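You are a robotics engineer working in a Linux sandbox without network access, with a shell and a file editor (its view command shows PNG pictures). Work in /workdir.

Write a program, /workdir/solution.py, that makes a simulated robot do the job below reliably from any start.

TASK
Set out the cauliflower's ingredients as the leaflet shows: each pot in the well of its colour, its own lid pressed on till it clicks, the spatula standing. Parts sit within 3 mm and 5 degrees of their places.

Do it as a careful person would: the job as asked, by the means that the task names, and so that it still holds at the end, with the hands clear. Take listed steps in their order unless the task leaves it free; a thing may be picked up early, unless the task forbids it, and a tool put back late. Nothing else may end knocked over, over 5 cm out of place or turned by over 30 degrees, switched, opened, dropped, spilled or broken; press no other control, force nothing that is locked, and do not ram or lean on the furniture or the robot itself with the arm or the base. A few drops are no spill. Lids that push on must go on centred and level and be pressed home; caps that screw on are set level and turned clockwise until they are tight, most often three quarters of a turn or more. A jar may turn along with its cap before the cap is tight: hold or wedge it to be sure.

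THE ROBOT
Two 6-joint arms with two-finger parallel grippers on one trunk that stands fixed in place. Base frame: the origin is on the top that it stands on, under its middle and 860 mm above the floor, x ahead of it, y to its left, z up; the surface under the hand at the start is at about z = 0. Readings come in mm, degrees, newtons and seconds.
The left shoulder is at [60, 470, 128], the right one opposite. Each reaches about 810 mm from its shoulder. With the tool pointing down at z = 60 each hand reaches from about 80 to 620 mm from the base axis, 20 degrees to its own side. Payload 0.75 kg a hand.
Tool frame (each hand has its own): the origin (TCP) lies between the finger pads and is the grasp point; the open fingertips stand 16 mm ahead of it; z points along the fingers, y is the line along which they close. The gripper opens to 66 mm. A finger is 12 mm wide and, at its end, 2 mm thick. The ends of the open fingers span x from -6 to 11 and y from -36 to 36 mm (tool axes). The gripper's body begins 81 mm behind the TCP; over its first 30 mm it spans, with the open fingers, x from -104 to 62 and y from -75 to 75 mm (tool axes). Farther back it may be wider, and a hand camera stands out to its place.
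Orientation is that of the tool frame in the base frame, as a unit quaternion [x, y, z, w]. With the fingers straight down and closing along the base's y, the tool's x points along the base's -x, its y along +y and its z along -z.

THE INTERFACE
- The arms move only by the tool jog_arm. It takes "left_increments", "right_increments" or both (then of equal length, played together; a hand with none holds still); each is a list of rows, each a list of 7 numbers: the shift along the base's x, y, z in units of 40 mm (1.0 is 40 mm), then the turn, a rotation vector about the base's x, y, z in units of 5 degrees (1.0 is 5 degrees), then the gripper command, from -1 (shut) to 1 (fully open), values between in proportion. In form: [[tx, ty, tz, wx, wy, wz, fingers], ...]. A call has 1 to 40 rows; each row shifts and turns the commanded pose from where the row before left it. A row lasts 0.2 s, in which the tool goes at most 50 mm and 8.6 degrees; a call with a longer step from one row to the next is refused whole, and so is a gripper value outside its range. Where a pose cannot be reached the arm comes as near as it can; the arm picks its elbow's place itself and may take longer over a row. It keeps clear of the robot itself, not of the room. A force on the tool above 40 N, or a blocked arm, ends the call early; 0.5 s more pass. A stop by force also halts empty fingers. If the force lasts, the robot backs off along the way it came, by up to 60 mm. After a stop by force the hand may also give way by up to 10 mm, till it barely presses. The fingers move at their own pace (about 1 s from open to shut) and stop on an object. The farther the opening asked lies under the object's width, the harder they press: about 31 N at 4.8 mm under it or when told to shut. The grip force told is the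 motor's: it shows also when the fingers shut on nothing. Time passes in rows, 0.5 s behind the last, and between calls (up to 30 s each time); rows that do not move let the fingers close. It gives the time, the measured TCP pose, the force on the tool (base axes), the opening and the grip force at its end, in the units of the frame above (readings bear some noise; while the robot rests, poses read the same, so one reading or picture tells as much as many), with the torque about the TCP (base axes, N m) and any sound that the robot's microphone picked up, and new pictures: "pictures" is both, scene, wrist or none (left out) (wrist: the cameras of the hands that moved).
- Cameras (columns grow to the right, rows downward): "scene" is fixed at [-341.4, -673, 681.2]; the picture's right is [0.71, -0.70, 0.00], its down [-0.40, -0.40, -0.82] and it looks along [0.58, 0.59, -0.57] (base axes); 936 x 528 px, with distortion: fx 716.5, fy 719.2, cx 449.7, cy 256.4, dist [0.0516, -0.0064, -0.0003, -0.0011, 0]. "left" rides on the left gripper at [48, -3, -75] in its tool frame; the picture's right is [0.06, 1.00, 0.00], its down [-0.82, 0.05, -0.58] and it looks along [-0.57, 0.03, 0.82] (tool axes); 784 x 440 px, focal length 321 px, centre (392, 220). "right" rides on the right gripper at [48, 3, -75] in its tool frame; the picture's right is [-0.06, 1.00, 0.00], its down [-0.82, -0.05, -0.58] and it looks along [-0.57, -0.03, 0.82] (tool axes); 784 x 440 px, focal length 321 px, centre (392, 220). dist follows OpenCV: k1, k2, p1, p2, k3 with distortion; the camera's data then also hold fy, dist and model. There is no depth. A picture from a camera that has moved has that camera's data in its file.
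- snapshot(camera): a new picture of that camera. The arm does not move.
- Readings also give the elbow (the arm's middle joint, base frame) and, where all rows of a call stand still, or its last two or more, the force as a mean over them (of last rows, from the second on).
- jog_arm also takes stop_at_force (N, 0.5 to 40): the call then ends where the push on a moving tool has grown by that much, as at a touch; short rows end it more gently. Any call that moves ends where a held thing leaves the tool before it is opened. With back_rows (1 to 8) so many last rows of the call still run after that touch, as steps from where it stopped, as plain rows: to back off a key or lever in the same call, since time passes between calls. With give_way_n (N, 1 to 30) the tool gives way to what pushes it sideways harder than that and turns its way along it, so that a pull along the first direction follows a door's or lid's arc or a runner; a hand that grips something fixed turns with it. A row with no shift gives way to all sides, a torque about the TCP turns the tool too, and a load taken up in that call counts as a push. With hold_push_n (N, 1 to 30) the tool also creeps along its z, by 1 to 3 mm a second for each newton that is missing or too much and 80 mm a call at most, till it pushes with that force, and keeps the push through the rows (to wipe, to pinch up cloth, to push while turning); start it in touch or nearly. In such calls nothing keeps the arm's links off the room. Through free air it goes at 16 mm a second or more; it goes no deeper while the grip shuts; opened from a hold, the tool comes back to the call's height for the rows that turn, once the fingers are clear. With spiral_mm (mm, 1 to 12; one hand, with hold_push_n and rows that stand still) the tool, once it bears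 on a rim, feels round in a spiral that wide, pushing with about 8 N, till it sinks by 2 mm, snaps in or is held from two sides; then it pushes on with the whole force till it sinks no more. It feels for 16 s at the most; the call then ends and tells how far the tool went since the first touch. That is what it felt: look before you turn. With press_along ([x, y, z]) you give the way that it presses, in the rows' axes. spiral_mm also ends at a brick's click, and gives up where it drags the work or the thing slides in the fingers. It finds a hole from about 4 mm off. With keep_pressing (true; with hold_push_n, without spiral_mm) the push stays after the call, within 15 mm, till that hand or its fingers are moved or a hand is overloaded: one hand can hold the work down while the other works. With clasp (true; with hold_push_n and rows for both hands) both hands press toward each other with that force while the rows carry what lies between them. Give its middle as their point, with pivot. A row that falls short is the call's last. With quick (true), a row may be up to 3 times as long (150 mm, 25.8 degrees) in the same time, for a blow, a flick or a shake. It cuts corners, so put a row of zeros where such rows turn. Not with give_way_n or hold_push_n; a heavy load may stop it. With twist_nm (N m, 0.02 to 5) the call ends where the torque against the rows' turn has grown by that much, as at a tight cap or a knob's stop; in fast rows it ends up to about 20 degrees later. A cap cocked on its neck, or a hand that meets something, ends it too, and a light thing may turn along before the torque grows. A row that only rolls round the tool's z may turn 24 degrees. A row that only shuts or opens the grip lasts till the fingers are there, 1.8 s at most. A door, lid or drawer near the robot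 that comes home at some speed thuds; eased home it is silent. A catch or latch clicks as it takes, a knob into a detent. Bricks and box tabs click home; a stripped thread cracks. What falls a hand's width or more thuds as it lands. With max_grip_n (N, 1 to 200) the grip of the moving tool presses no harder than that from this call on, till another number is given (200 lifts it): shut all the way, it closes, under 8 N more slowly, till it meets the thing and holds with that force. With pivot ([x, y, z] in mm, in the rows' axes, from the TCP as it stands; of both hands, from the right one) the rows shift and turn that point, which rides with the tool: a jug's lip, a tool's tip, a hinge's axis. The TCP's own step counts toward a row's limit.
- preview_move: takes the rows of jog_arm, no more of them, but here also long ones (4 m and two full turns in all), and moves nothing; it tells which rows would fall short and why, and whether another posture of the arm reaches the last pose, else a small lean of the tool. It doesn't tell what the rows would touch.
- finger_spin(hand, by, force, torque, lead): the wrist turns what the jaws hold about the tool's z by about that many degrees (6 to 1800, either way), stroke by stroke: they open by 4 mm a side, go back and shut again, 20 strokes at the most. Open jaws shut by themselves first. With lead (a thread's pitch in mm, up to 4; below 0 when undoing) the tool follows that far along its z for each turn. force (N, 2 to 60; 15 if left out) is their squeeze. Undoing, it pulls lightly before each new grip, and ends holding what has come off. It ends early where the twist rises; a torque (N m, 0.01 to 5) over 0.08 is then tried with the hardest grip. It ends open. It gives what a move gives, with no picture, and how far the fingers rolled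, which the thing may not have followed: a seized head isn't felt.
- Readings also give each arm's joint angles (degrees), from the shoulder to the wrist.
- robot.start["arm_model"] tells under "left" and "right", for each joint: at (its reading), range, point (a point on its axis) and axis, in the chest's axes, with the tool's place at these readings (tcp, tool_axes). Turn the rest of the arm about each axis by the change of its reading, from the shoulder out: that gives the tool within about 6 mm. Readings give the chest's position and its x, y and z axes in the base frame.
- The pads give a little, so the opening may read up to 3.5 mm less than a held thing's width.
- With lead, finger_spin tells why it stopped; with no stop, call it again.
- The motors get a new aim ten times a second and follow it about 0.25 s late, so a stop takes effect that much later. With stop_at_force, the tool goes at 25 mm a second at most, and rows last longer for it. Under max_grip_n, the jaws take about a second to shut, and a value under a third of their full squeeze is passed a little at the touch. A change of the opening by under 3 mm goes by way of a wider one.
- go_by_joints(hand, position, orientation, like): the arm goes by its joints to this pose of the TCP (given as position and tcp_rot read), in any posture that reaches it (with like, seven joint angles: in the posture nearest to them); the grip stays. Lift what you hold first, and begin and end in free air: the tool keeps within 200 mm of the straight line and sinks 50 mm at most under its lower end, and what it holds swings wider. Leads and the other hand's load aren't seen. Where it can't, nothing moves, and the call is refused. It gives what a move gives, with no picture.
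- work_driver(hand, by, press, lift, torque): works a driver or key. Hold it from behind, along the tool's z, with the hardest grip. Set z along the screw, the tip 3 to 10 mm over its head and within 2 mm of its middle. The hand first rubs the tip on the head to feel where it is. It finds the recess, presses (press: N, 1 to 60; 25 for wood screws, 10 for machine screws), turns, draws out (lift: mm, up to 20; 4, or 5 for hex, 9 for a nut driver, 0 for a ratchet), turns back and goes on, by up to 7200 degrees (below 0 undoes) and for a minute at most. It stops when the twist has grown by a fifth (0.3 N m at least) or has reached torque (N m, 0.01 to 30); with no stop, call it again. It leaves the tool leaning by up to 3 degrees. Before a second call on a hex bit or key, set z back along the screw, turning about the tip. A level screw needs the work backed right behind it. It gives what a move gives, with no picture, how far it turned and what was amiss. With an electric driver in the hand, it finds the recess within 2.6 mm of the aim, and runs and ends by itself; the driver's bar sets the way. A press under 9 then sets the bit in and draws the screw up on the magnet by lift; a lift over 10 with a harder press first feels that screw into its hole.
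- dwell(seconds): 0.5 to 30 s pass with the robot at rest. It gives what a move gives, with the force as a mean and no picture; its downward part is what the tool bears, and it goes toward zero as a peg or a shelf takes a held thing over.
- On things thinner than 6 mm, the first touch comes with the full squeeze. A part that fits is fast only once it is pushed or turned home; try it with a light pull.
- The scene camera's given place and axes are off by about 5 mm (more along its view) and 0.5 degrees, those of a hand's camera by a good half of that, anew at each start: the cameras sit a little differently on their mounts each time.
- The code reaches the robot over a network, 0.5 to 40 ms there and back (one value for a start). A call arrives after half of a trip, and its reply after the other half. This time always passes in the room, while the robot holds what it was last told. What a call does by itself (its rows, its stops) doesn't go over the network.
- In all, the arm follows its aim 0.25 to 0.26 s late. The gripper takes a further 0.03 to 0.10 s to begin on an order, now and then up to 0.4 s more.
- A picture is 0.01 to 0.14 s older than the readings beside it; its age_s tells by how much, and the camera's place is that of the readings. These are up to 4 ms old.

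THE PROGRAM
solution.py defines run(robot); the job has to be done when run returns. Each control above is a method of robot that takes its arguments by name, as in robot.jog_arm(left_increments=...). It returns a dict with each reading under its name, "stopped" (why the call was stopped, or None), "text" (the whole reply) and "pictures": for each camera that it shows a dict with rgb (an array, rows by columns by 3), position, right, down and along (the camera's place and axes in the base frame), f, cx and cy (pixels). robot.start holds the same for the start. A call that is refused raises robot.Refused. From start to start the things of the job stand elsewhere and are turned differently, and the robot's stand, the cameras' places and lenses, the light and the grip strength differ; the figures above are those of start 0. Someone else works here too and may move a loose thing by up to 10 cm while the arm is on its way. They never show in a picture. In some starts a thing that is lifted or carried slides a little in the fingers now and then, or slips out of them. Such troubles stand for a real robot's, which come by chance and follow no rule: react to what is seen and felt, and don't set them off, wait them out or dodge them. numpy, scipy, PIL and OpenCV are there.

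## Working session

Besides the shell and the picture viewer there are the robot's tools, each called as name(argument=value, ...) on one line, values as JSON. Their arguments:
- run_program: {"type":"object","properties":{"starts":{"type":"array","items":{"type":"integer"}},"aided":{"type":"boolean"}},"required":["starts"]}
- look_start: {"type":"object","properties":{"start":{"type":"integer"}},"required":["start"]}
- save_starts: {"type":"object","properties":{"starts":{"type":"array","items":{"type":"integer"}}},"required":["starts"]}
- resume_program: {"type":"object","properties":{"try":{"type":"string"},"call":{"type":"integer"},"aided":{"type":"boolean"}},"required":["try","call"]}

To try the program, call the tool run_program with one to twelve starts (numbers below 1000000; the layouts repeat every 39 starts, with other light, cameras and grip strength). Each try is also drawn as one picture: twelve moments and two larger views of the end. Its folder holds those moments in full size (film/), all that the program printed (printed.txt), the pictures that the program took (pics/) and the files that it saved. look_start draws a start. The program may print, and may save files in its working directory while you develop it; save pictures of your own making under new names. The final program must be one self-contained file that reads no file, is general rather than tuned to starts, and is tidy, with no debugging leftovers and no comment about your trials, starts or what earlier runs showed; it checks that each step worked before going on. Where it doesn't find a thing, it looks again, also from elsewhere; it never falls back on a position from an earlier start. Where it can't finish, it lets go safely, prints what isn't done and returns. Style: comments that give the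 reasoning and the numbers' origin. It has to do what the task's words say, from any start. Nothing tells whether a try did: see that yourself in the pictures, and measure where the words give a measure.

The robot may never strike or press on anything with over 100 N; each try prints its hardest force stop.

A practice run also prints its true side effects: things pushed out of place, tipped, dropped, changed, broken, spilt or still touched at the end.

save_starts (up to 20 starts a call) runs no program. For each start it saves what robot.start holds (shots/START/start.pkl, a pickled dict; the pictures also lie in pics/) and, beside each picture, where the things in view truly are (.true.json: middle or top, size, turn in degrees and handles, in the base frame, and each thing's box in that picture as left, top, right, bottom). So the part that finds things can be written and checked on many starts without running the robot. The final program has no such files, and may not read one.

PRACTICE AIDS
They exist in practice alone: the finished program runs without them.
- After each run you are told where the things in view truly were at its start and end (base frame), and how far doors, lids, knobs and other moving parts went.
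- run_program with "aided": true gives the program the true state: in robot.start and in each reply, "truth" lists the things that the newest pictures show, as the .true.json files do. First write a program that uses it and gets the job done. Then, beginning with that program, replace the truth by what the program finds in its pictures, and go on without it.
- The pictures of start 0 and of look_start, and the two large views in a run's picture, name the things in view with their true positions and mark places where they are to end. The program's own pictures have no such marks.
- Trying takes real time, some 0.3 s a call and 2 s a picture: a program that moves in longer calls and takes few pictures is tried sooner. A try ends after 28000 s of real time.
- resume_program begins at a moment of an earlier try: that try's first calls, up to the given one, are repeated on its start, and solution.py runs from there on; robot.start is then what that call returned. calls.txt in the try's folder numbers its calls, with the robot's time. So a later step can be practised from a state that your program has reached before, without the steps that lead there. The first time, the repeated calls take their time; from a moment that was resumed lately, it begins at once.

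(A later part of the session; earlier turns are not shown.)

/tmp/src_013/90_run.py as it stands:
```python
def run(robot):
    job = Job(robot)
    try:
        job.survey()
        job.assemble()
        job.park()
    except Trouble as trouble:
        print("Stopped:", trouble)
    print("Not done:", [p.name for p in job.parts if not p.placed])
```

```bash
cd /workdir && cat src/40_parts.py
```

```text
# ------------------------------------------------------------------------------------- parts


def upright(top, axis=EZ):
    """The pose of a round part whose top lies at a point."""
    return Pose(top, turn_onto(EZ, axis) if axis[2] > -0.999 else DOWN)


class Part:
    """Something to be put in place. Its frame lies in the middle of its top, z out of the top."""

    def __init__(self, block, kind, colour, radius, height):
        self.block, self.kind, self.colour, self.name = block, kind, colour, f"{colour} {kind}"
        self.radius, self.height = radius, height
        self.pose, self.last_seen = None, None
        self.placed = False
        self.handled = False    # it has been in a hand, so it may be anywhere, in any posture
        self.snapped = False    # a lid that has clicked onto its pot
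        self.sightings = []     # views that show it where it now is
        self.attempts, self.tried = 0, []   # carries begun, and tool poses of those that failed

    def middle(self, pose=None):
        return (pose or self.pose) @ (-self.height / 2 * EZ)

    def lose(self):
        self.last_seen = self.pose or self.last_seen
        self.pose, self.placed, self.sightings = None, False, []

    def gaps(self, pose):
        """How far each point of the shape is above the surface beneath it."""
        corners = pose @ self.shape
        return corners[:, 2] - self.block.ground(corners)

    def resting(self, middle, axis):
        """The pose with this axis that stands on whatever surface is under its lowest point."""
        pose = self.posed(middle + axis * self.height / 2, axis)
        heights = (pose @ self.shape)[:, 2]
        return pose + -EZ * self.gaps(pose)[heights < heights.min() + 1].min()

    def edges(self, view, pose, reach, held=False):
        """Measures the outline. A held part lies before the fingers, not behind them."""
        points, tangents, outward, crease, glossy = self.outline(view, pose, reach, held)
        return view.edges(points, tangents, outward, self.colour, reach,
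                          view.whole if held else view.clear, crease, glossy)

    def slid(self, view, pose):
        """The pose shifted on its level to where the outline best meets the paint's border."""
        middle = self.middle(pose)
        shift = view.best_shift(*self.outline(view, pose, 0, False)[:3], self.colour, 11 * view.scale(middle))
        return pose + (view.on_level(view.project(middle) + shift, middle[2]) - middle)

    def fit(self, views, pose, shift, turn, reach_mm, held=False):
        """Fits the pose to the views, expecting it to be off by about shift and turn."""
        expected, spread = pose, np.r_[np.ones(3) * shift, np.ones(3) * turn]
        for share in (1, 0.6, 0.3) + (0.2,) * held + (0, 0):
            reaches = [int(max(2, min(share * reach_mm * v.scale(pose.p), 30))) for v in views]
            edges = [self.edges(v, pose, reach, held) for v, reach in zip(views, reaches)]
            pose = pose.nudged(robust_step(edges, pose.p, spread, pose.step_to(expected),
                                           max(reaches))[0])
        return pose

    def fit_held(self, view, held):
        """Merit and pose of the part in the fingers, from a view placed in the tool frame.

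        Between parallel pads it can slide along x and z and turn about y, and little else. It
        rarely does, so the farther a fit strays from what was expected, the better it must be.
        """
        tries = []
        for slide, turn, handicap in ((0.8, 0.015, 0), (2.5, 0.08, 0.04), (6, 0.3, 0.1)):
            for tipped in (0, -turn, turn) if handicap > 0.05 else (0,):
                pose = self.fit([view], held.nudged(np.array([0, 0, 0, 0, tipped, 0])),
                                np.array([slide, 0.5, slide]), np.array([0.02, turn, 0.02]),
                                1 + slide, held=True)
                tries.append((self.merit([view], pose, held=True) - handicap, pose))
        return max(tries, key=lambda t: t[0])

    def merit(self, views, pose, held=False):
        """The share of the part's looks that the views bear out; little if little is in view."""
        found, faces = [], []
        for view in views:
            tolerance = max(1.0, 0.45 * view.scale(pose.p))
            found.append(agreement([self.edges(view, pose, int(2 + tolerance), held)], tolerance))
            faces.append(self.face_agreement(view, pose))
        found, faces = np.concatenate(found), [f for f in faces if f is not None]
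        return found.sum() / max(len(found) + 4, 55) * (0.4 + 0.6 * np.mean(faces or [0.8]))

    def oddness(self, pose):
        """How unlikely (0 to about 0.3) it is that the part has come to rest in this pose."""
        gaps, corners = self.gaps(pose), pose @ self.shape
        if self.handled and np.all(self.block.ground(corners) == BLOCK[2]):
            # A well may hold it at any angle. A lid may lie on a pot, which stands 24 mm proud;
            # but a bare pot with its pale filling also looks a little like a lid.
            is_lid = self.kind == "lid"
            return (0.3 * (gaps.min() < WELL_FLOOR - BLOCK[2] - 4) + 0.1 * (pose.axis[2] < -0.5)
                    + 0.4 * ramp(gaps.min() - 24 * is_lid, 4, 12) + 0.12 * is_lid)
        tilt = np.arccos(min(abs(pose.axis[2]), 1))
        # To lean, it needs an edge under it or beside it.
        wider = corners + 6 * unit((corners - corners.mean(0)) * [1, 1, 0])
        unpropped = 8 * DEG < tilt < 82 * DEG and np.ptp(self.block.ground(wider)) == 0
        return (0.2 * ramp(abs(gaps.min()), 3, 9) + 0.15 * unpropped
                + (0.03 if self.handled and self.kind == "lid" else 0.15) * (pose.axis[2] < -0.5))

    def mimicry(self, view, pose):
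        """How far (0 to 1) the outline merely traces the ring or the painted floor of the well."""
        pixels, well = view.project(self.outline(view, pose, 0, False)[0]), self.block.well(self.colour)
        traced = [abs(np.linalg.norm((view.on_level(pixels, z) - well)[:, :2], axis=1)
                      - WELLS[self.colour][2] - beyond) < 1.3
                  for z, beyond in ((BLOCK[2], RING[1]), (WELL_FLOOR, 0))]
        return ramp(np.any(traced, 0).mean(), 0.25, 0.45)

    def belief(self, views, pose):
        return self.merit(views, pose) - self.oddness(pose) - 0.4 * self.mimicry(views[-1], pose)

    def in_sight(self, view, pose=None):
        """The share of the part that lies in the view's clear area."""
        return view.shows(view.project((pose or self.pose) @ self.shape)).mean()

    def miss(self, pose):
        """How far a pose is from the part's place: at its middle, and in angle."""
        return length(self.middle(pose) - self.middle(self.home)), angle(pose.axis, EZ)


class Round(Part):
    """A pot or a lid."""

    def __init__(self, block, kind, colour):
        is_lid = kind == "lid"
        super().__init__(block, kind, colour, WELLS[colour][2] + LID_OVERHANG * is_lid,
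                         LID_HEIGHT if is_lid else POT_HEIGHT)
        self.side = LID_DISC if is_lid else POT_HEIGHT      # height of the full-width cylinder
        self.wall = (0.5, LID_DISC) if is_lid else (0, POT_HEIGHT - 1)      # between its chamfers
        self.entry = LID_HEIGHT - LID_DISC if is_lid else BLOCK[2] - WELL_FLOOR
        self.patch = (self.radius, self.height / 2)     # size and depth of its painted part
        rim = spokes(EZ, 20)
        self.shape = np.vstack([rim * self.radius, rim * self.radius - self.side * EZ]
                               + [rim * (self.radius - 3.5) - self.height * EZ] * is_lid)

    posed = staticmethod(upright)

    def take_in(self, pot):
        """A lid that has snapped on takes its pot along, so the two become one tall part."""
        self.name, self.height, self.entry = f"{pot.name} with its lid", pot.height + LID_DISC, pot.entry
        self.shape = np.vstack([self.shape[:20], pot.shape[20:] - LID_DISC * EZ])

    @property
    def home(self):
        return upright(self.block.well(self.colour, WELL_FLOOR + POT_HEIGHT + LID_DISC * (self.kind == "lid")))

    def turns(self, pose, count):
        """Rotations that are as good as the pose's; those with a level y come first."""
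        across = cross(EZ, pose.axis)
        first = unit(across) if length(across) > 0.05 else EY
        first = unit(first - (first @ pose.axis) * pose.axis)
        frame = np.column_stack([cross(first, pose.axis), first, pose.axis])
        return [frame @ about_z(k * 2 * np.pi / count) for k in range(count)]

    def outline(self, view, pose, reach, held):
        """The silhouette, the rim, and the label's or the filling's border.

        A held part is often over a well or a pot of its own paint: its wall is then sought only
        once its top has settled where it must be.
        """
        axis, r, eye = pose.axis, self.radius, view.pose.p - pose.p
        out = spokes(axis, 64 if held else 40)
        along, facing = cross(axis, out), out @ eye > r
        top_seen, foot_seen = axis @ eye > 0, axis @ eye < -self.side
        with_wall = not (held and top_seen and reach > 3)
        sets = []       # points, tangents, outward, crease, glossy

        def circle(radius, depth, keep, outward, crease, glossy):
            sets.append([np.broadcast_to(a, shape)[keep] for a, shape in zip(
                (radius * out - depth * axis, along, outward, crease, glossy),
                [out.shape] * 3 + [len(out)] * 2)])

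        circle(r, self.wall[0], (facing | top_seen) & (with_wall | ~facing),
               out if top_seen else axis, facing & top_seen, facing & (not top_seen))
        if with_wall:
            circle(r, self.wall[1], facing | foot_seen, out if foot_seen else -axis,
                   facing & foot_seen, facing & (not foot_seen))
        if top_seen and self.kind == "lid":
            circle(r * LID_LABEL, 0, facing | True, -out, 0, 0)
        elif top_seen:      # beyond the far inner edge lies the inner wall, with no clear border
            circle(r - POT_WALL, 0, out @ eye > r - POT_WALL, -out, 0, 0)
        aside = eye - (eye @ axis) * axis
        if length(aside) > 1.3 * r and with_wall:
            depths = np.arange(3, self.side - 1, 4)[:, None] * axis
            for sign in (-1, 1):
                flank = rotation(sign * np.arccos(r / length(aside)) * axis) @ unit(aside)
                sets.append((r * flank - depths, np.tile(axis, (len(depths), 1)),
                             np.tile(flank, (len(depths), 1)), np.zeros(len(depths)), np.ones(len(depths))))
        points, tangents, outward, crease, glossy = (np.concatenate(a) for a in zip(*sets))
        return pose.p + points, tangents, outward, crease, glossy

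    def face_agreement(self, view, pose):
        """How well the end that faces the camera looks as it should; None if it is edge-on."""
        eye = unit(view.pose.p - pose.p)
        steep = eye @ pose.axis
        if abs(steep) < 0.35 or (self.kind == "pot" and 0 < steep < 0.7):
            return None
        centre = pose.p if steep > 0 else pose.p - self.height * pose.axis
        if self.kind == "pot" and steep > 0:    # the filling shows behind the near rim
            centre = centre + 0.3 * self.radius * (eye - steep * pose.axis)
        pixels = view.project(centre + spokes(pose.axis, 12) * self.radius
                              * (0.6 if self.kind == "lid" else 0.3))
        pixels = pixels[view.shows(pixels)]
        if len(pixels) < 6:
            return None
        rgb = view.colours(pixels[None])
        painted = paint_share(rgb, self.colour).mean()
        if steep < 0:
            return painted
        if self.kind == "lid":
            return min(1.0, 1.2 * paint_share(rgb, "white").mean())
        return 0.8 if self.colour == "yellow" else 1 - painted      # butter is yellow itself

    def settled(self, views, pose):
        """The pose made exact if the part evidently stands or lies flat on a surface."""
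        axis, middle = pose.axis, self.middle(pose)
        if abs(axis[2]) > np.cos(9 * DEG):
            axis, turn = EZ * np.sign(axis[2]), 1e-4
        elif abs(axis[2]) < np.sin(9 * DEG):
            axis, turn = unit(axis * [1, 1, 0]), np.array([1e-4, 1e-4, 0.1])
        else:
            return pose
        height = self.middle(self.resting(middle, axis))[2]
        if abs(height - middle[2]) > 11:
            return pose
        # A picture tells the direction to a thing better than its distance.
        flat = self.resting(views[-1].on_level(views[-1].project(middle), height), axis)
        flat = self.fit(views, flat, np.array([3, 3, 0.3]), turn, 2.5)
        return flat if self.belief(views, flat) > self.belief(views, pose) - 0.06 else pose

    def guesses(self, view, pixel):
        """Poses from which to start fitting: upright, leaning, lying and upside down."""
        ring = spokes(EZ, 8)
        lying = list(ring) if self.kind == "pot" or self.handled else []
        for axis in [EZ] + [unit(0.7 * way + EZ) for way in ring[::2]] + lying + [-EZ] * self.handled:
            middle = view.on_level(pixel, 20)
            for _ in range(2):
                middle = view.on_level(pixel, self.middle(self.resting(middle, axis))[2])
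            yield self.resting(middle, axis)
        if self.handled and length(view.project(self.middle(self.home)) - pixel) < 30 * view.scale(self.home.p):
            yield self.home
            yield self.home + self.entry * EZ


class Spatula(Part):
    """A rounded blade on a round handle. Its x runs across the blade, its y through it."""

    def __init__(self, block):
        super().__init__(block, "spatula", "pink", BLADE[0] / 2, SPATULA_LENGTH)
        self.entry, self.patch = BLOCK[2] - WELL_FLOOR, (14, BLADE[2] / 2)
        signs = np.array([(x, y, z) for x in (-1, 1) for y in (-1, 1) for z in (-1, 1)])
        self.core = signs * (BLADE / 2 - BLADE_ROUNDING) - BLADE[2] / 2 * EZ
        self.shape = np.vstack([signs * BLADE / 2 - BLADE[2] / 2 * EZ] + [
            HANDLE_RADIUS * spokes(EZ, 8) - depth * EZ for depth in np.linspace(BLADE[2], self.height, 4)])

    @property
    def home(self):
        """As in the leaflet, the blade stands along the rows."""
        return Pose(self.block.well("pink", WELL_FLOOR + self.height), self.block.pose.R @ about_z(np.pi / 2))

    def posed(self, top, axis):
        across = unit(cross(EZ, axis)) if axis[2] < 0.99 else EY
        return Pose(top, np.column_stack([across, cross(axis, across), axis]))

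    def turns(self, pose, count=2):
        return [pose.R, pose.R @ about_z(np.pi)]

    def miss(self, pose):
        return super().miss(pose)[0], min(length(rotvec(R @ self.home.R.T)) for R in self.turns(pose))

    def gaps(self, pose):
        foot = pose @ (-self.height * EZ)
        in_hole = length((foot - self.block.well("pink"))[:2]) < 8
        return super().gaps(pose) + in_hole * self.entry

    def oddness(self, pose):
        return 0.2 * ramp(abs(self.gaps(pose).min()), 4, 12)

    def outline(self, view, pose, reach, held):
        """The blade's silhouette."""
        corners, sets = pose @ self.core, []
        hull = corners[cv2.convexHull(view.project(corners).astype(np.float32), returnPoints=False).ravel()]
        for a, b in zip(hull, np.roll(hull, -1, 0)):
            count = max(1, int(length(b - a) / 2))
            out = unit(cross(b - a, a - view.pose.p))
            out = out * np.sign(out @ (a - corners.mean(0)))
            sets += [(a + (k + 0.5) / count * (b - a) + BLADE_ROUNDING * out, unit(b - a), out)
                     for k in range(count)]
        return (*map(np.array, zip(*sets)), 0, 0)

    def edges(self, view, pose, reach, held=False):
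        """Measures the blade and, once that has settled, the handle where the blade leaves it free."""
        blade = super().edges(view, pose, reach, held)
        if reach > 8 and not held:
            return blade
        eye = view.pose.p - pose.p
        flank = unit(cross(pose.axis, eye))
        sets = [(pose.p - depth * pose.axis + HANDLE_RADIUS * side, pose.axis, side)
                for depth in np.arange(BLADE[2] + 4, self.height - self.entry * (not held), 5)
                for side in (flank, -flank)]
        sets += [(pose.p - self.height * pose.axis + HANDLE_RADIUS * out, cross(pose.axis, out), out)
                 for out in spokes(pose.axis, 32) if held and out @ eye > HANDLE_RADIUS]
        mask = view.clear.copy()
        view.cover(mask, pose @ self.shape[:8], 0)
        handle = view.edges(*map(np.array, zip(*sets)), "wood", reach, mask, glossy=1)
        return [np.concatenate(pair) for pair in zip(blade, handle)]

    def face_agreement(self, view, pose):
        pixels = view.project(pose @ np.array([(x, 0, -z) for x in (-8, 0, 8) for z in (8, 20, 32)]))
        pixels = pixels[view.shows(pixels)]
        return paint_share(view.colours(pixels[None]), self.colour).mean() if len(pixels) else None

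    def settled(self, views, pose):
        return self.fit(views, pose, 2, 0.05, 2)

    def guesses(self, view, pixel):
        """Standing in the holder or in the block, turned any way, or lying."""
        for floor in (BOARD[2], WELL_FLOOR):
            top = view.on_level(pixel, floor + self.height - BLADE[2] / 2) + BLADE[2] / 2 * EZ
            for turn in np.arange(4) * np.pi / 4:
                yield Pose(top, about_z(turn))
        for axis in list(spokes(EZ, 12)) * self.handled:
            blade = view.on_level(pixel, self.block.ground(view.on_level(pixel, 20)) + HANDLE_RADIUS)
            yield self.posed(blade + BLADE[2] / 2 * axis, axis)


def on_table(point):
    """Whether a point lies where parts can be: short of leaflet and wall, hob and bowl."""
    far = 215 if abs(point[1]) < 200 else 330
    return -330 < point[0] < far and -560 < point[1] < 520


def identify(candidates, views, view, pixel):
    """Which of the parts, in which pose, best explains a patch of paint: belief, part, pose."""
    tries = []
    for part in candidates:
        for pose in part.guesses(view, pixel):
            pose = part.fit([view], part.slid(view, pose), 4, 0.25, 4)
            tries.append((part.merit([view], pose) - 0.5 * part.oddness(pose), part, pose))
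    tries.sort(key=lambda t: -t[0])
    judged = []
    for first, part, pose in tries[:5]:
        if first > 0.6 * tries[0][0]:
            seen = [v for v in views if v is not view and part.in_sight(v, pose) > 0.7] + [view]
            for refit in [pose] + [part.fit(seen, pose, reach, 0.2, reach) for reach in (2.5, 6)]:
                refit = part.settled(seen, refit)
                judged.append((part.belief(seen, refit), part, refit))
    return max(judged, key=lambda t: t[0], default=(0, None, None))


def detect(parts, colour, views):
    """Seeks the loose parts of a colour in the views. Gives {part: (merit, pose)}."""
    own = [p for p in parts if p.colour == colour]
    loose = [p for p in own if not p.placed]
    if not loose:
        return {}
    size, patches = loose[0].patch[0], []
    for view in views:
        mask = view.clear.copy()
        # A well and a pot in it have the same paint; only what was handled can have got there.
        if not any(p.handled for p in loose):
            view.cover(mask, loose[0].block.ring(colour), 2)
            for part in own:
                if part.placed:
                    view.cover(mask, part.pose @ part.shape, 3)
        for pixel, hull in view.blobs(colour, mask):
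            points = [view.on_level(pixel, z) for z in ((10, 125) if colour == "pink" else (25, 25))]
            share = np.sqrt(cv2.contourArea(hull) / np.pi) / size / [view.scale(p) for p in points]
            if any(map(on_table, points)) and share[0] > 0.55 and share[1] < 2.2:
                rim = hull[:, 0] + 4 * unit(hull[:, 0] - pixel)
                patches.append((view.shows(rim, mask).mean() ** 4 * min(share[1], 1) ** 2
                                * np.sqrt(view.scale(points[0])), view, pixel))
    found = {}
    for _, view, pixel in sorted(patches, key=lambda p: -p[0])[:10]:
        if any(merit > 0.6 and length(view.project(pose @ (-part.patch[1] * EZ)) - pixel)
               < part.radius * view.scale(pose.p) for part, (merit, pose) in found.items()):
            continue
        merit, part, pose = identify(loose, views, view, pixel)
        if merit > max(0.4, found.get(part, (0,))[0]):
            found[part] = (merit, pose)
    if len(found) == 2:
        worse, better = sorted(found, key=lambda p: found[p][0])
        if length(worse.middle(found[worse][1]) - better.middle(found[better][1])) < worse.radius:
            del found[worse]
    return found
```

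```bash
cd /workdir && cat src/50_plan.py src/90_run.py dev/dbg.py
```

```text
# ---------------------------------------------------------------------------------- planning

# What stands about the board, measured in the station frame and kept out of with a margin.
# Boxes: middle, half sizes. Upright cylinders: x, y, radius, top.
FIXED_BOXES = np.array([[0, 0, 0, *BOARD],
                        [115, 635, 0, 150, 140, 76],        # hob
                        [115, 490, 184, 55, 40, 20],        # the pan's handle
                        [-45, -530, 0, 75, 22, 16]], float)     # teaspoon
FIXED_POSTS = np.array([[115, 635, 130, 208], [105, -535, 86, 82], HOLDER])     # pan, bowl, holder
LEAFLET = (192.0, 220.0, 270.0, 27 * DEG)   # foot, half width, top, lean
FOREARM_RADIUS = 42.0


def box_points(x, y, z, step):
    """Points on the edges and faces of a box given by its three ranges."""
    axes = [np.linspace(low, high, int(np.ceil((high - low) / step)) + 1) for low, high in (x, y, z)]
    grid = np.stack(np.meshgrid(*axes), -1).reshape(-1, 3)
    return grid[np.any((grid == grid.min(0)) | (grid == grid.max(0)), 1)]


def with_margin(points, margin):
    return np.c_[points, np.zeros(len(points)) + margin]


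# The hand in the tool frame as points with the room each wants: rail, camera, bracket, wrist.
HAND_BODY = with_margin(np.vstack([
    box_points((-32, 32), (-75, 75), (-111, -75), 22), box_points((38, 56), (-16, 16), (-90, -68), 18),
    box_points((40, 63), (-16, 16), (-111, -82), 30), box_points((-104, -40), (-24, 24), (-160, -104), 30),
    box_points((-34, 34), (-34, 34), (-230, -135), 48)]), 5)
FINGER_POINTS = np.vstack([
    with_margin((1 - s) * FINGER_HULLS[0][:4] + s * FINGER_HULLS[0][[4, 5, 6, 7]], 1.5 + 3 * s)
    for s in np.linspace(0, 1, 8)] + [with_margin(FINGER_HULLS[1], 4)])


def hand_points(opening):
    finger = FINGER_POINTS + [0, opening / 2, 0, 0]
    return np.vstack([finger, finger * [1, -1, 1, 1], HAND_BODY])


def outside(*gaps):
    """Distance from a body, given the distances beyond each pair of its faces."""
    gaps = np.array(gaps)
    return np.linalg.norm(np.maximum(gaps, 0), axis=0) + np.minimum(gaps.max(0), 0)


class Room:
    """Everything that an arm has to keep clear of, as things stand now."""

    def __init__(self, calibration, block, parts):
        self.block = block
        stand = [[*calibration.base.p[:2], 52, 90], [*calibration.base.p[:2], 34, 1000]]    # camera pole
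        for arm in calibration.arms:    # each arm's foot and waist, as wide as preview_move has them
            stand += [[*arm.shoulder[:2], 116, 89], [*arm.shoulder[:2], 65, 178]]
        self.posts = np.vstack([FIXED_POSTS, stand])
        known = [(p, p.pose or p.last_seen) for p in parts if p.pose or p.last_seen]
        self.middles = np.array([p.middle(pose) for p, pose in known]).reshape(-1, 3)
        self.axes = np.array([pose.axis for _, pose in known]).reshape(-1, 3)
        self.sizes = np.array([(p.radius + 1, p.height / 2) for p, _ in known]).reshape(-1, 2)

    def distance(self, points):
        x, y, z = points.T[:, :, None]
        b, c = FIXED_BOXES.T, self.posts.T
        foot, half, top, lean = LEAFLET
        offset = points[:, None] - self.middles
        along = np.sum(offset * self.axes, 2)
        across = np.sqrt(np.maximum(np.sum(offset ** 2, 2) - along ** 2, 0))
        return np.hstack([
            z, outside(abs(x - b[0]) - b[3], abs(y - b[1]) - b[4], abs(z - b[2]) - b[5]),
            outside(*(abs(self.block.pose.inverse() @ points) - BLOCK).T)[:, None],
            outside(np.hypot(x - c[0], y - c[1]) - c[2], z - c[3]),
            outside((foot - x) * np.cos(lean) + z * np.sin(lean), abs(y) - half, z - top),
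            outside(across - self.sizes[:, 0], abs(along) - self.sizes[:, 1])]).min(1)

    def clearance(self, arm, pose, points):
        """The least spare room of the forearm and of tool-frame points with their margins."""
        body = np.vstack([pose @ points[:, :3], arm.forearm(pose)])
        margins = np.r_[points[:, 3], [FOREARM_RADIUS] * (len(body) - len(points))]
        return float(np.min(self.distance(body) - margins))

    def route(self, arm, end, points, stride):
        """A path from the arm's pose to the end: up, round the shoulder and down."""
        start = arm.pose
        lows = [(pose @ points[:, :3])[:, 2].min() for pose in (start, end)]
        need = min(6, *(self.clearance(arm, pose, points) - 1 for pose in (start, end)))
        ease = min(0, arm.ease(start), arm.ease(end)) - 2 * DEG
        best = (-np.inf, None)
        # The first height passes over any pot or lid, even one that has been moved or dropped;
        # the last is for places at the end of the arm's reach.
        for height in (100, 125, 155, 200, 250, 64):
            for pull in (0, 40, 90):
                a, b = (pose + EZ * max(0, height - low)
                        + pull * unit((arm.shoulder - pose.p) * [1, 1, 0])
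                        for pose, low in zip((start, end), lows))
                over = arm.arc(a, b, stride)
                path = arm.line(start, a, stride * 0.7) + over + arm.line(b, end, stride * 0.7)
                if min(arm.ease(pose) for pose in path) < ease:
                    continue
                # The tool trails its command and so cuts corners, hence more room on the way over.
                spare = min(self.clearance(arm, pose, points) - (14 if pose in over else need)
                            for pose in path)
                if spare >= 0:
                    return path
                best = max(best, (spare, path), key=lambda t: t[0])
        if best[0] < -10:
            raise Trouble("no clear way for the arm")
        return best[1]


class Grip:
    """A way to hold a part: the fingers close across it, the tool pitched against its axis.

    A positive pitch leans the tool to its camera's side, as an arm that reaches out does.
    """

    def __init__(self, arm, part, pitch):
        self.arm, self.part, self.pitch = arm, part, pitch
        steep, R = abs(pitch) < 30 * DEG, about_y(np.pi + pitch)
        self.width = 2 * part.radius
        # The pads' middle in the tool frame, and how far below the part's top it meets the axis.
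        if part.kind == "pot":          # the fingertips stay above the block at the end
            pad, depth = ((3, 0, 8), 10) if steep else ((3, 0, 9), 14)
        elif part.kind == "lid":        # they stay short of the disc's lower face
            pad, depth = ((3.5, 0, 11), 4.5) if abs(pitch) < 100 * DEG else ((3.5, 0, 12.5), 7.5)
        elif steep:                     # the spatula, by the faces of its blade
            pad, depth, self.width = (3, 0, 6), 12, BLADE[1]
        else:                           # or, when it lies flat, by the handle
            pad, depth, self.width, R = (3.5, 0, 13.5), 70, 2 * HANDLE_RADIUS, R @ about_z(np.pi / 2)
        self.held = Pose(pad + depth * R[:, 2], R)      # the part in the tool frame
        self.opening = min(FULL_OPENING, self.width + (22 if part.kind == "spatula" else 16))

    def hand(self, pose):
        """The tool's pose that has the part at a pose."""
        return pose @ self.held.inverse()

    def strain(self, hand):
        """How awkward a tool pose is for the arm; inf if it or the lift from it is out of reach."""
        ease = min(self.arm.ease(hand), self.arm.ease(hand + 25 * EZ))
        if ease < 0 or hand.axis[2] > -0.45:
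            return np.inf
        heading = np.arctan2(-hand.R[0, 1], hand.R[1, 1])
        failed = sum(ramp(length(hand.step_to(other)[3:]), 25 * DEG, 5 * DEG)
                     for other in self.part.tried if length(other.p - hand.p) < 25)
        return (0.25 * wrap(heading - self.arm.bearing(hand.p)) ** 2 + 8 * hand.R[2, 1] ** 2
                + 1.5 * (1 + hand.axis[2]) + 0.8 * ramp(ease, 14 * DEG, 0) ** 2 + 0.5 * failed)

    def best_turn(self, room, pose, count=16):
        """Of the poses that are as good as this one, the handiest with room to spare: cost, pose."""
        points, best = hand_points(self.opening), (np.inf, None)
        poses = [Pose(pose.p, R) for R in self.part.turns(pose, count)]
        for strain, pose in sorted(((self.strain(self.hand(p)), p) for p in poses), key=lambda t: t[0]):
            if strain >= best[0]:
                break
            hand = self.hand(pose)
            spare = room.clearance(self.arm, hand, points)
            away = room.clearance(self.arm, hand + 20 * retreat(hand), points) if spare >= 0 else -1
            if away >= 0:
                cost = strain + 0.6 * ramp(spare, 3, 0) + 0.5 * ramp(away, 14, 0)
                best = min(best, (cost, pose), key=lambda t: t[0])
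        return best


class Touch(Grip):
    """The shut fingertips on the middle of a part's top."""

    def __init__(self, arm, part, pitch):
        super().__init__(arm, part, pitch)
        self.held, self.opening = Pose(FINGER_HULLS[0][:4].mean(0) * [1, 0, 1], self.held.R), 0.0


def retreat(hand):
    """The direction in which open fingers leave a part: backward and up."""
    return unit(0.5 * EZ - hand.axis)


class Planner:
    """Chooses the next carry of a part: to its place, or to a spot from which it can get there."""

    # Pitches at which a part is fitted into its place, stood on a spot, and laid on its side.
    FITTING = np.array([0, 8, 16, 24, -8]) * DEG
    STANDING = np.array([0, 8, 16, 24, -8, -16, -24, 34, -34, 44, -44, 52, -52]) * DEG
    TURNING = np.array([90, -90, 75, -75, 105, -105, 120, -120, 135, -135, 62, -62]) * DEG

    def __init__(self, arms, room, part):
        self.arms, self.room, self.part = arms, room, part
        self.fits = {}

    def picks(self, pose, pitches, manner=Grip):
        """All grips that can take the part from this pose, best first: cost, grip, turned pose."""
        grips = [manner(arm, self.part, pitch) for arm in self.arms for pitch in pitches
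                 if length(pose.p - arm.shoulder) < 760]
        found = [(*grip.best_turn(self.room, pose), grip) for grip in grips]
        return sorted(((cost, grip, start) for cost, start, grip in found if start), key=lambda t: t[0])

    def direct(self, pose):
        """The best single carry from this pose to the part's place, or None."""
        plans = []
        for cost, grip, start in self.picks(pose, self.FITTING):
            key = (grip.arm, grip.pitch)
            if key not in self.fits:
                self.fits[key] = grip.best_turn(self.room, self.part.home, 24)
            more, end = self.fits[key]
            if end:
                plans.append((cost + more + 1.5 * abs(grip.pitch), (grip, start, end, True)))
        return min(plans, key=lambda t: t[0])[1] if plans else None

    def spots(self, radius, towards):
        """Free flat spots, roomy ones near a point first."""
        block = self.room.block
        grid = np.array([(x, y, 0) for x in range(-220, 111, 15) for y in range(-330, 331, 15)], float)
        grid[:, 2] = block.ground(grid)
        free = np.min([np.linalg.norm((grid - block.well(c))[:, :2], axis=1) - r - 2
                       for c, (_, _, r) in WELLS.items()], 0)
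        for points, half in ((grid, BOARD), (block.pose.inverse() @ grid, BLOCK)):
            free = np.minimum(free, abs(outside(*(abs(points) - half).T[:2])))
        around = np.min([self.room.distance(grid + (radius + reach) * way + 15 * EZ) - 15
                         for way in spokes(EZ, 8) for reach in (0, 16)], 0)
        cost = np.linalg.norm(grid - towards, axis=1) / 200 + ramp(free - radius, 14, 3) - around / 8
        good = np.flatnonzero((free > radius + 3) & (around > -9))
        chosen = []
        for spot in grid[good[np.argsort(cost[good])]]:
            if all(length(spot - other) > 25 for other in chosen):
                chosen.append(spot)
        return chosen

    def standing(self, towards):
        """Poses in which the part can be left upright for a while."""
        part = self.part
        if part.kind == "spatula":      # it stands only in a hole, but there turned any way
            return [Pose(part.home.p, about_z(k * np.pi / 8)) for k in (4, 3, 5, 2, 6, 1, 7, 0)]
        return [part.resting(s, EZ) for s in self.spots(part.radius - 3 * (part.kind == "lid"), towards)]

    def relay(self, picks, poses, leads_on):
        """The first of the poses at which a pick can put the part down to good purpose."""
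        for pose in poses if picks else ():
            plans = [(cost + more, (grip, start, end, self.part.kind == "spatula"))
                     for cost, grip, start in picks[:8]
                     for more, end in [grip.best_turn(self.room, pose)] if end]
            if plans and leads_on(pose):
                return min(plans, key=lambda t: t[0])[1]
        return None

    def plan(self):
        """Gives the grip, the part's poses at both ends, and whether it ends in its well."""
        part = self.part
        plan = self.direct(part.pose) or self.relay(
            self.picks(part.pose, self.STANDING), self.standing((part.pose.p + part.home.p) / 2), self.direct)
        if not plan and part.kind != "spatula":
            # Too far from upright for one swing of the hand: lay it where the hand has room.
            plan = self.relay(
                self.picks(part.pose, self.TURNING),
                (part.resting(s, way) for s in self.spots(28, part.pose.p)[:30] for way in spokes(EZ, 8)),
                lambda pose: any(cost < 1.6 for cost, _, _ in self.picks(pose, self.STANDING[-4:])))
        if not plan:
            raise Trouble(f"no way to take the {part.name} from where it is")
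        return plan




def run(robot):
    job = Job(robot)
    if job.prepare():
        job.assemble()
    job.insist(job.park)
    undone = [part.name for part in job.parts if not part.placed]
    print("Not done: " + ", ".join(undone) if undone else "All parts are in their places.")


import pickle, time, traceback
np.set_printoptions(precision=2, suppress=True, linewidth=400)
_LOG = open("notes.txt", "w"); _VIEWS = open("views.pkl", "wb"); _MOVES = open("moves.pkl", "wb"); _STATE = dict(calls=0, t=0, truth={})
def _fmt(a):
    if isinstance(a, (float, np.floating)): return "%.2f" % a
    if isinstance(a, tuple): return " ".join(map(_fmt, a))
    return " ".join(str(a).split())
def note(*a):
    print("[%d %.0fs]" % (_STATE["calls"], _STATE["t"]), *map(_fmt, a), file=_LOG, flush=True)
def keep_move(arm, q, before, free, rest, rows, run):
    pickle.dump(dict(call=_STATE["calls"], t=_STATE["t"], side=arm.side, goal=q, before=before, q=arm.q, free=free, rest=rest, rows=rows, run=run, drag=arm.drag, trim=arm.trim.copy(), cmd=arm.linkage.inverse(arm.aim)[0], levers=arm.levers(q), held=arm.opening == 0), _MOVES); _MOVES.flush()
def keep_view(job, arm, view, count):
    _STATE["job"] = job
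    pickle.dump(dict(call=_STATE["calls"], side=arm.side, pose=(view.pose.p, view.pose.R), mount=(view.mount.p, view.mount.R), width=arm.width, balance=arm.balance.copy(), count=count,
        png=cv2.imencode(".png", arm.picture["rgb"])[1], f=(arm.picture["f"], arm.picture["cx"], arm.picture["cy"]), truth=arm.reply.get("truth"), base=(job.calibration.base.p, job.calibration.base.R),
        held=job.grip and (job.grip.part.name, job.grip.held.p, job.grip.held.R), block=(job.block.pose.p, job.block.pose.R), local=arm.local, handled=[p.name for p in job.parts if p.handled],
        parts={p.name: (p.pose.p, p.pose.R, p.placed) for p in job.parts if p.pose is not None}), _VIEWS); _VIEWS.flush()
class _Spy:
    def __init__(s, robot): s._r = robot; s.start = robot.start; s.Refused = robot.Refused
    def __getattr__(s, n):
        def f(*a, **k):
            r = getattr(s._r, n)(*a, **k); _STATE["calls"] += 1; _STATE["t"] = r.get("time", _STATE["t"])
            if _STATE["t"] > 1500: raise RuntimeError("dev time cap")
            odd = [l for l in r["text"].split("\n") if not l.startswith(("time", "left_", "right_", "chest", "left joints", "right joints", "pictures", "truth", "stops so far", "taken"))]
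            if odd: note("  >>", [l[:130] for l in odd])
            return r
        return f
_run = run
def run(robot):
    t = time.time(); c = time.process_time()
    try: _run(_Spy(robot))
    except Exception: note(traceback.format_exc()[-900:]); print(traceback.format_exc()[-400:])
    note("end", "real %.0f cpu %.0f" % (time.time() - t, time.process_time() - c))
```

```bash
cd /workdir && sed -n 1,300p src/60_job.py
```

```text
# --------------------------------------------------------------------------------------- job


def hand_pose(position, heading, pitch=0.0):
    """A tool pose that faces along a heading; a positive pitch points the fingers ahead."""
    return Pose(position, about_z(heading) @ about_y(-pitch) @ DOWN)


class Station:
    """The robot's knowledge of the table, and the moves and looks that keep it up to date."""

    def __init__(self, robot):
        self.calibration, self.block, self.sounds = Calibration(), Block(), []
        self.arms = [Arm(robot, side, self.calibration, self.sounds) for side in ("left", "right")]
        self.pots = {colour: Round(self.block, "pot", colour) for colour in COLOURS}
        self.lids = {colour: Round(self.block, "lid", colour) for colour in COLOURS}
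        self.parts = [*self.pots.values(), *self.lids.values(), Spatula(self.block)]    # in the leaflet's order
        self.parts[-1].last_seen = upright([*HOLDER[:2], BOARD[2] + SPATULA_LENGTH])    # to keep clear of
        self.grip = None        # the hold on the part that is being carried
        self.working = None     # the arm that is out over the table

    # ---- getting about

    def room(self, without=None):
        without = without or (self.grip and self.grip.part)
        return Room(self.calibration, self.block, [p for p in self.parts if p is not without])

    def parking(self, arm):
        """High up and straight ahead of the arm's own shoulder, out of the other's way."""
        shoulder = arm.linkage.shoulder
        return self.calibration.base @ hand_pose([shoulder[0] + 220, 0.9 * shoulder[1], 330], 0)

    def park(self):
        if self.working:
            self.travel(self.working, self.parking(self.working), picture=False)
        self.working = None

    def travel(self, arm, end, picture=True):
        if self.working is not arm:
            self.park()
        self.working, arm.local = arm, np.zeros(6)
        points = hand_points(arm.width if self.grip else max(arm.width, arm.opening))
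        if self.grip:
            points = np.vstack([points, with_margin(self.grip.held @ self.grip.part.shape, 1)])
        path = self.room().route(arm, end, points, 22 if self.grip else 34)
        arm.follow(path, rest=2 * picture, picture=picture)

    def look(self, arm):
        """The hand camera's view, its pose made exact on whatever rings it shows."""
        view, carried = arm.view(), self.grip and self.grip.part
        hidden = [p.pose @ p.shape for p in self.parts if p.pose and p is not carried]
        if carried:
            hidden.append(arm.pose_at(arm.q) @ self.grip.held @ carried.shape)
        for again in (False, True):
            pose, information, count, due = fit_rings(view, self.block, 1.5 * MODEL_SCATTER, hidden, (6, 3, 2))
            agrees = count > 0.6 * due and length(pose.p - view.pose.p) < 2.5
            if agrees or again or due < 2.5 or not self.follow_block(view, hidden):
                break
        view.pose = pose
        if agrees and count > 2.5:
            self.calibration.add(arm, view.mount, view.pose, information)
        arm.local = arm.pose_at(arm.q).step_to(view.pose @ view.mount.inverse())
        keep_view(self, arm, view, (count, due))  #dbg
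        return view

    def follow_block(self, view, hidden):
        """Finds the block anew after it has been shifted on the board; whether that worked."""
        starts = [self.block.pose]
        seen = find_block(view)
        if seen:
            starts.append(level(view.pose @ seen.inverse()))
        for start in starts:
            trial = Block(start)
            pose, _, count, due = fit_rings(view, trial, [10, 10, 0.5, 0.002, 0.002, 0.05], hidden, (20, 12, 6, 3, 2))
            if count > max(2, 0.7 * due):
                shift = level(view.pose @ pose.inverse() @ start) @ self.block.pose.inverse()
                note("BLOCK MOVED", shift.p, rotvec(shift.R) / DEG)  #dbg
                self.block.pose = shift @ self.block.pose
                for part in self.parts:
                    if part.placed:
                        part.pose = shift @ part.pose
                return True
        return False

    # ---- calibration

    def sight_block(self, arm):
        """Takes a picture with an arm that is not calibrated yet, and learns from the rings."""
        calibration, view = self.calibration, arm.view()
        seen = find_block(view)
        if seen is None and not any(s[0] is arm for s in calibration.sightings):
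            return None
        if not calibration.sightings:
            turn = level(seen @ view.pose.inverse()).R
            calibration.base = Pose((seen.p - turn @ view.pose.p) * [1, 1, 0], turn)
        view.pose = seen or view.pose
        view.pose, information, count, due = fit_rings(view, self.block, [6] * 3 + [2 * DEG] * 3,
                                                       reaches=(14, 8, 4, 2, 2))
        keep_view(self, arm, view, (count, due))  #dbg
        if count < 3:
            return None
        calibration.add(arm, view.mount, view.pose, information, rounds=3)
        return view

    def find_station(self, arm):
        """Looks for the block from high up, where nothing can be in the way."""
        side = np.sign(arm.linkage.shoulder[1])
        for x, y, heading, pitch in ((230, 130, 0, -8), (190, 200, -25, 0), (300, 100, 0, -8),
                                     (200, 100, -45, 0), (260, 280, 0, -10), (170, 140, 0, -12)):
            end = self.calibration.base @ hand_pose([x, side * y, 290], side * heading * DEG, pitch * DEG)
            arm.follow(arm.arc(arm.pose, end, 34), rest=2, picture=True)
            view = self.sight_block(arm)
            if view:
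                return view
        raise Trouble("the block is not to be seen")

    def within_reach(self, arm, table):
        """Tool poses from rows of x, y, z, heading and pitch, mirrored and drawn in for the arm."""
        side = np.sign(arm.linkage.shoulder[1])
        for x, y, z, heading, pitch in table:
            pose = hand_pose([x, side * y, z], side * heading * DEG, pitch * DEG)
            inward = 15 * unit((arm.shoulder - pose.p) * [1, 1, 0]) - 3 * EZ
            for k in range(15):
                if arm.ease(pose + k * inward) > 2 * DEG:
                    yield pose + k * inward
                    break

    def calibrate(self, arm):
        """Finds the arm's errors, its camera's colour cast, and its fingers in the picture."""
        self.park()
        self.working = arm
        views = [self.find_station(arm)]
        for pose in self.within_reach(arm, (        # postures that differ in every joint
                (-60, 20, 215, -25, 14), (-25, 120, 190, -80, 10), (-10, 60, 170, 15, 0),
                (-110, 40, 140, -20, 28), (-70, 130, 130, -50, 0), (0, 90, 230, -10, -8),
                (-90, 90, 200, -40, 12), (-40, 150, 220, -60, 8))):
            if len(views) < 6:
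                self.travel(arm, pose)
                views += filter(None, [self.sight_block(arm)])
        casts = [c for c in (colour_cast(v, self.block) for v in views) if c is not None]
        if len(casts) < 3:
            raise Trouble("too few sights of the block to calibrate on")
        arm.balance[:] = np.exp(np.median(casts, 0))
        # In the mean of the pictures the fingers stay sharp and the background evens out.
        picture = dict(rgb=np.mean([v.rgb for v in views], 0), f=views[0].focal,
                       cx=views[0].centre[0], cy=views[0].centre[1])
        mount = views[-1].mount
        place = fit_fingers(View(picture, mount, arm.balance), arm.width)
        if place is None:
            raise Trouble("the fingers are not to be made out")
        arm.camera_shift = place - mount.p
        self.calibration.sightings = [(a, q, m + arm.camera_shift * (a is arm), *rest)
                                      for a, q, m, *rest in self.calibration.sightings]
        self.calibration.solve(3)
        note("calibrated", arm.side, len(views), arm.camera_shift, arm.balance, arm.figures[:8] / DEG)  #dbg

    # ---- finding things

    def overviews(self, arm):
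        """High poses from which the arm's camera covers its side of the table."""
        return list(self.within_reach(arm, (
            (-110, 260, 290, 0, -14), (60, 310, 300, 0, -8), (50, 150, 270, 0, 0),
            (-130, 110, 270, -20, -12), (-20, 230, 290, -90, -5), (-20, 330, 290, 30, -5),
            (90, 230, 300, -60, 0), (-150, 330, 290, 0, -22))))

    def register(self, views, colours):
        """Notes where the views show loose parts of these colours. Gives those that they show."""
        seen = []
        for colour in colours:
            for part, (merit, pose) in detect(self.parts, colour, views).items():
                note("found", part.name, merit, part.middle(pose), pose.axis)  #dbg
                if merit > 0.55 or part.pose is None:
                    part.pose = pose
                    part.sightings = [v for v in views if part.in_sight(v) > 0.7][-3:]
                    seen.append(part)
        return seen

    def rise(self, arm):
        """Takes an arm from wherever it starts straight up, and then to its parking place."""
        arm.anchor()
        high = arm.pose + EZ * max(0, 300 - arm.pose.p[2])
        arm.follow(arm.line(arm.pose, high, 34) + arm.arc(high, self.parking(arm), 34), rest=0)

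    def survey(self, arm, views):
        """Has an arm look over its side of the table, and adds its views to the list."""
        for pose in self.overviews(arm)[:4]:
            self.travel(arm, pose)
            views.append(self.look(arm))

    def search(self, part):
        """Looks for a part where it was last seen, and then over the whole table."""
        last = part.last_seen.p if part.last_seen else EY * (300 if part.kind == "pot" else -300)
        stands = [(arm, pose) for arm in sorted(self.arms, key=lambda a: length(a.shoulder - last))
                  for pose in sorted(self.overviews(arm), key=lambda p: length(p.p - last))]
        if part.last_seen:
            stands.insert(0, self.viewpoint(last * [1, 1, 0] + 30 * EZ, 0, 270))
        views, best = [], 0
        for arm, stand in stands:
            arm.opening = FULL_OPENING
            self.travel(arm, stand)
            views = views[-2:] + [self.look(arm)]
            merit, pose = detect(self.parts, part.colour, views).get(part, (0, None))
            note("search", part.name, merit, pose and (part.middle(pose), pose.axis))  #dbg
            if merit > best:
                best, found = merit, (pose, [v for v in views if part.in_sight(v, pose) > 0.7])
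            if best > 0.52:     # a fainter likeness is followed up only if nothing better shows
                break
        if not best:
            part.attempts += 2      # all has been looked at, so there is little hope in repeating it
            raise Trouble(f"the {part.name} is not to be found")
        part.pose, part.sightings = found

    def viewpoint(self, point, swing, distance=175):
        """An arm and a clear pose from which its camera sees a point between the fingers."""
        room, points = self.room(), hand_points(FULL_OPENING)
        choices = [(abs(turn - swing) + 1.5 * abs(pitch) + abs(away - distance) / 100
                    + length(point - arm.shoulder) / 200 + 0.2 * (arm is not self.working),
                    arm, turn, pitch, away)
                   for arm in self.arms for turn in np.arange(-120, 121, 30) * DEG
                   for pitch in np.array([0, 15, 30, -12, -25]) * DEG for away in (175, 215, 270)]
        for _, arm, turn, pitch, away in sorted(choices, key=lambda c: c[0]):
            hand = hand_pose(point, arm.bearing(point) + turn, pitch)
            # The point lies on the camera's ray that passes just beyond the fingertips.
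            hand = hand + hand.R @ (away * unit(np.array([0.42, 0, -0.9])) - arm.mounts[-1].p)
            if arm.ease(hand) > 2 * DEG and room.clearance(arm, hand, points) > 8:
                return arm, hand
        raise Trouble("no arm can get a look at that place")

    def look_at(self, point, swing=0.0, distance=175):
        arm, hand = self.viewpoint(point, swing, distance)
        arm.opening = FULL_OPENING
        self.travel(arm, hand)
        return self.look(arm)

    def locate(self, part):
        """Brings the part's pose up to date from near, wherever it has got to."""
        for swing in np.array([0, 60, -60, 30, -30, 0]) * DEG:
            if part.pose is None:
                self.search(part)
            view = self.look_at(part.pose @ (-part.patch[1] * EZ), swing)
            refit = part.fit([view], part.pose, 4, 0.1, 4)
            stayed = part.merit([view], refit) > 0.5 and length(refit.p - part.pose.p) < 8
            views = part.sightings[-3:] + [view] if stayed else [view]
            merit, pose = detect(self.parts, part.colour, views).get(part, (0, None))
            if merit < 0.5 and stayed:
                merit, pose = part.merit(views, refit), refit
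            note("locate", part.name, merit, len(views), pose and (part.middle(pose), pose.axis))  #dbg
            if merit < 0.42:
                part.lose()
                continue
            part.pose, part.sightings = pose, views
            self.keep_track(view, part)
            # A part that does not stand flat is seen from two sides before it is believed.
            if merit > 0.5 and (pose.axis[2] > 0.999 or (swing and len(views) > 1)):
                return
        if part.pose is None:
            raise Trouble(f"the {part.name} cannot be made out")

    def keep_track(self, view, near):
        """Notices loose parts about another one that are not, or no longer, where they were."""
        gone = {p.colour for p in self.parts if not p.placed and (
            p.pose is None or p.in_sight(view) > 0.9 and length(p.pose.p - near.pose.p) < 160
            and p.merit([view], p.fit([view], p.pose, 3, 0.05, 3)) < 0.35)}
        self.register([view], gone - {near.colour})


class Job(Station):
    """The handling of the parts."""

    def settle(self, arm, goal, tolerance, tip=np.zeros(3), way=EZ):
        """Brings a point of the tool to its goal in free air, within a tolerance sideways."""
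        slant = arm.slant(goal, way)
        for _ in range(3):
            arm.follow(arm.line(arm.pose, goal + slant, 10) + [goal + slant * share for share in (1, 0.5, 0)])
            miss = arm.pose @ tip - goal @ tip
            note("  settle", about_z(-arm.bearing(goal.p)) @ miss)  #dbg
            if length(miss * [1, 1, 0.4]) < tolerance:
                break

    def listen(self, part=None):
        """Whether the lid being fitted is fast. It snaps as it takes and pops if it is wrenched
        loose again, so the last sound counts. A pop at another time puts every lid in doubt."""
        if self.sounds and part and part.kind == "lid":
            part.snapped = self.sounds[-1] != "pop"
        elif "pop" in self.sounds:
            for lid in self.lids.values():
                lid.snapped = lid.placed = False
        self.sounds.clear()
        return bool(part and part.snapped)

    # ---- taking hold

    def pick(self, grip, pose):
        """Takes hold of the part, which is known to within a few millimetres to have this pose."""
        arm, part, hand = grip.arm, grip.part, grip.hand(pose)
        room, points, back = self.room(part), hand_points(FULL_OPENING), retreat(hand)
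        height = next((h for h in (45, 35, 28) if arm.ease(hand + h * back) > 0
                       and room.clearance(arm, hand + h * back, points) > 3), 22)
        arm.opening = grip.opening
        self.travel(arm, hand + height * back)
```

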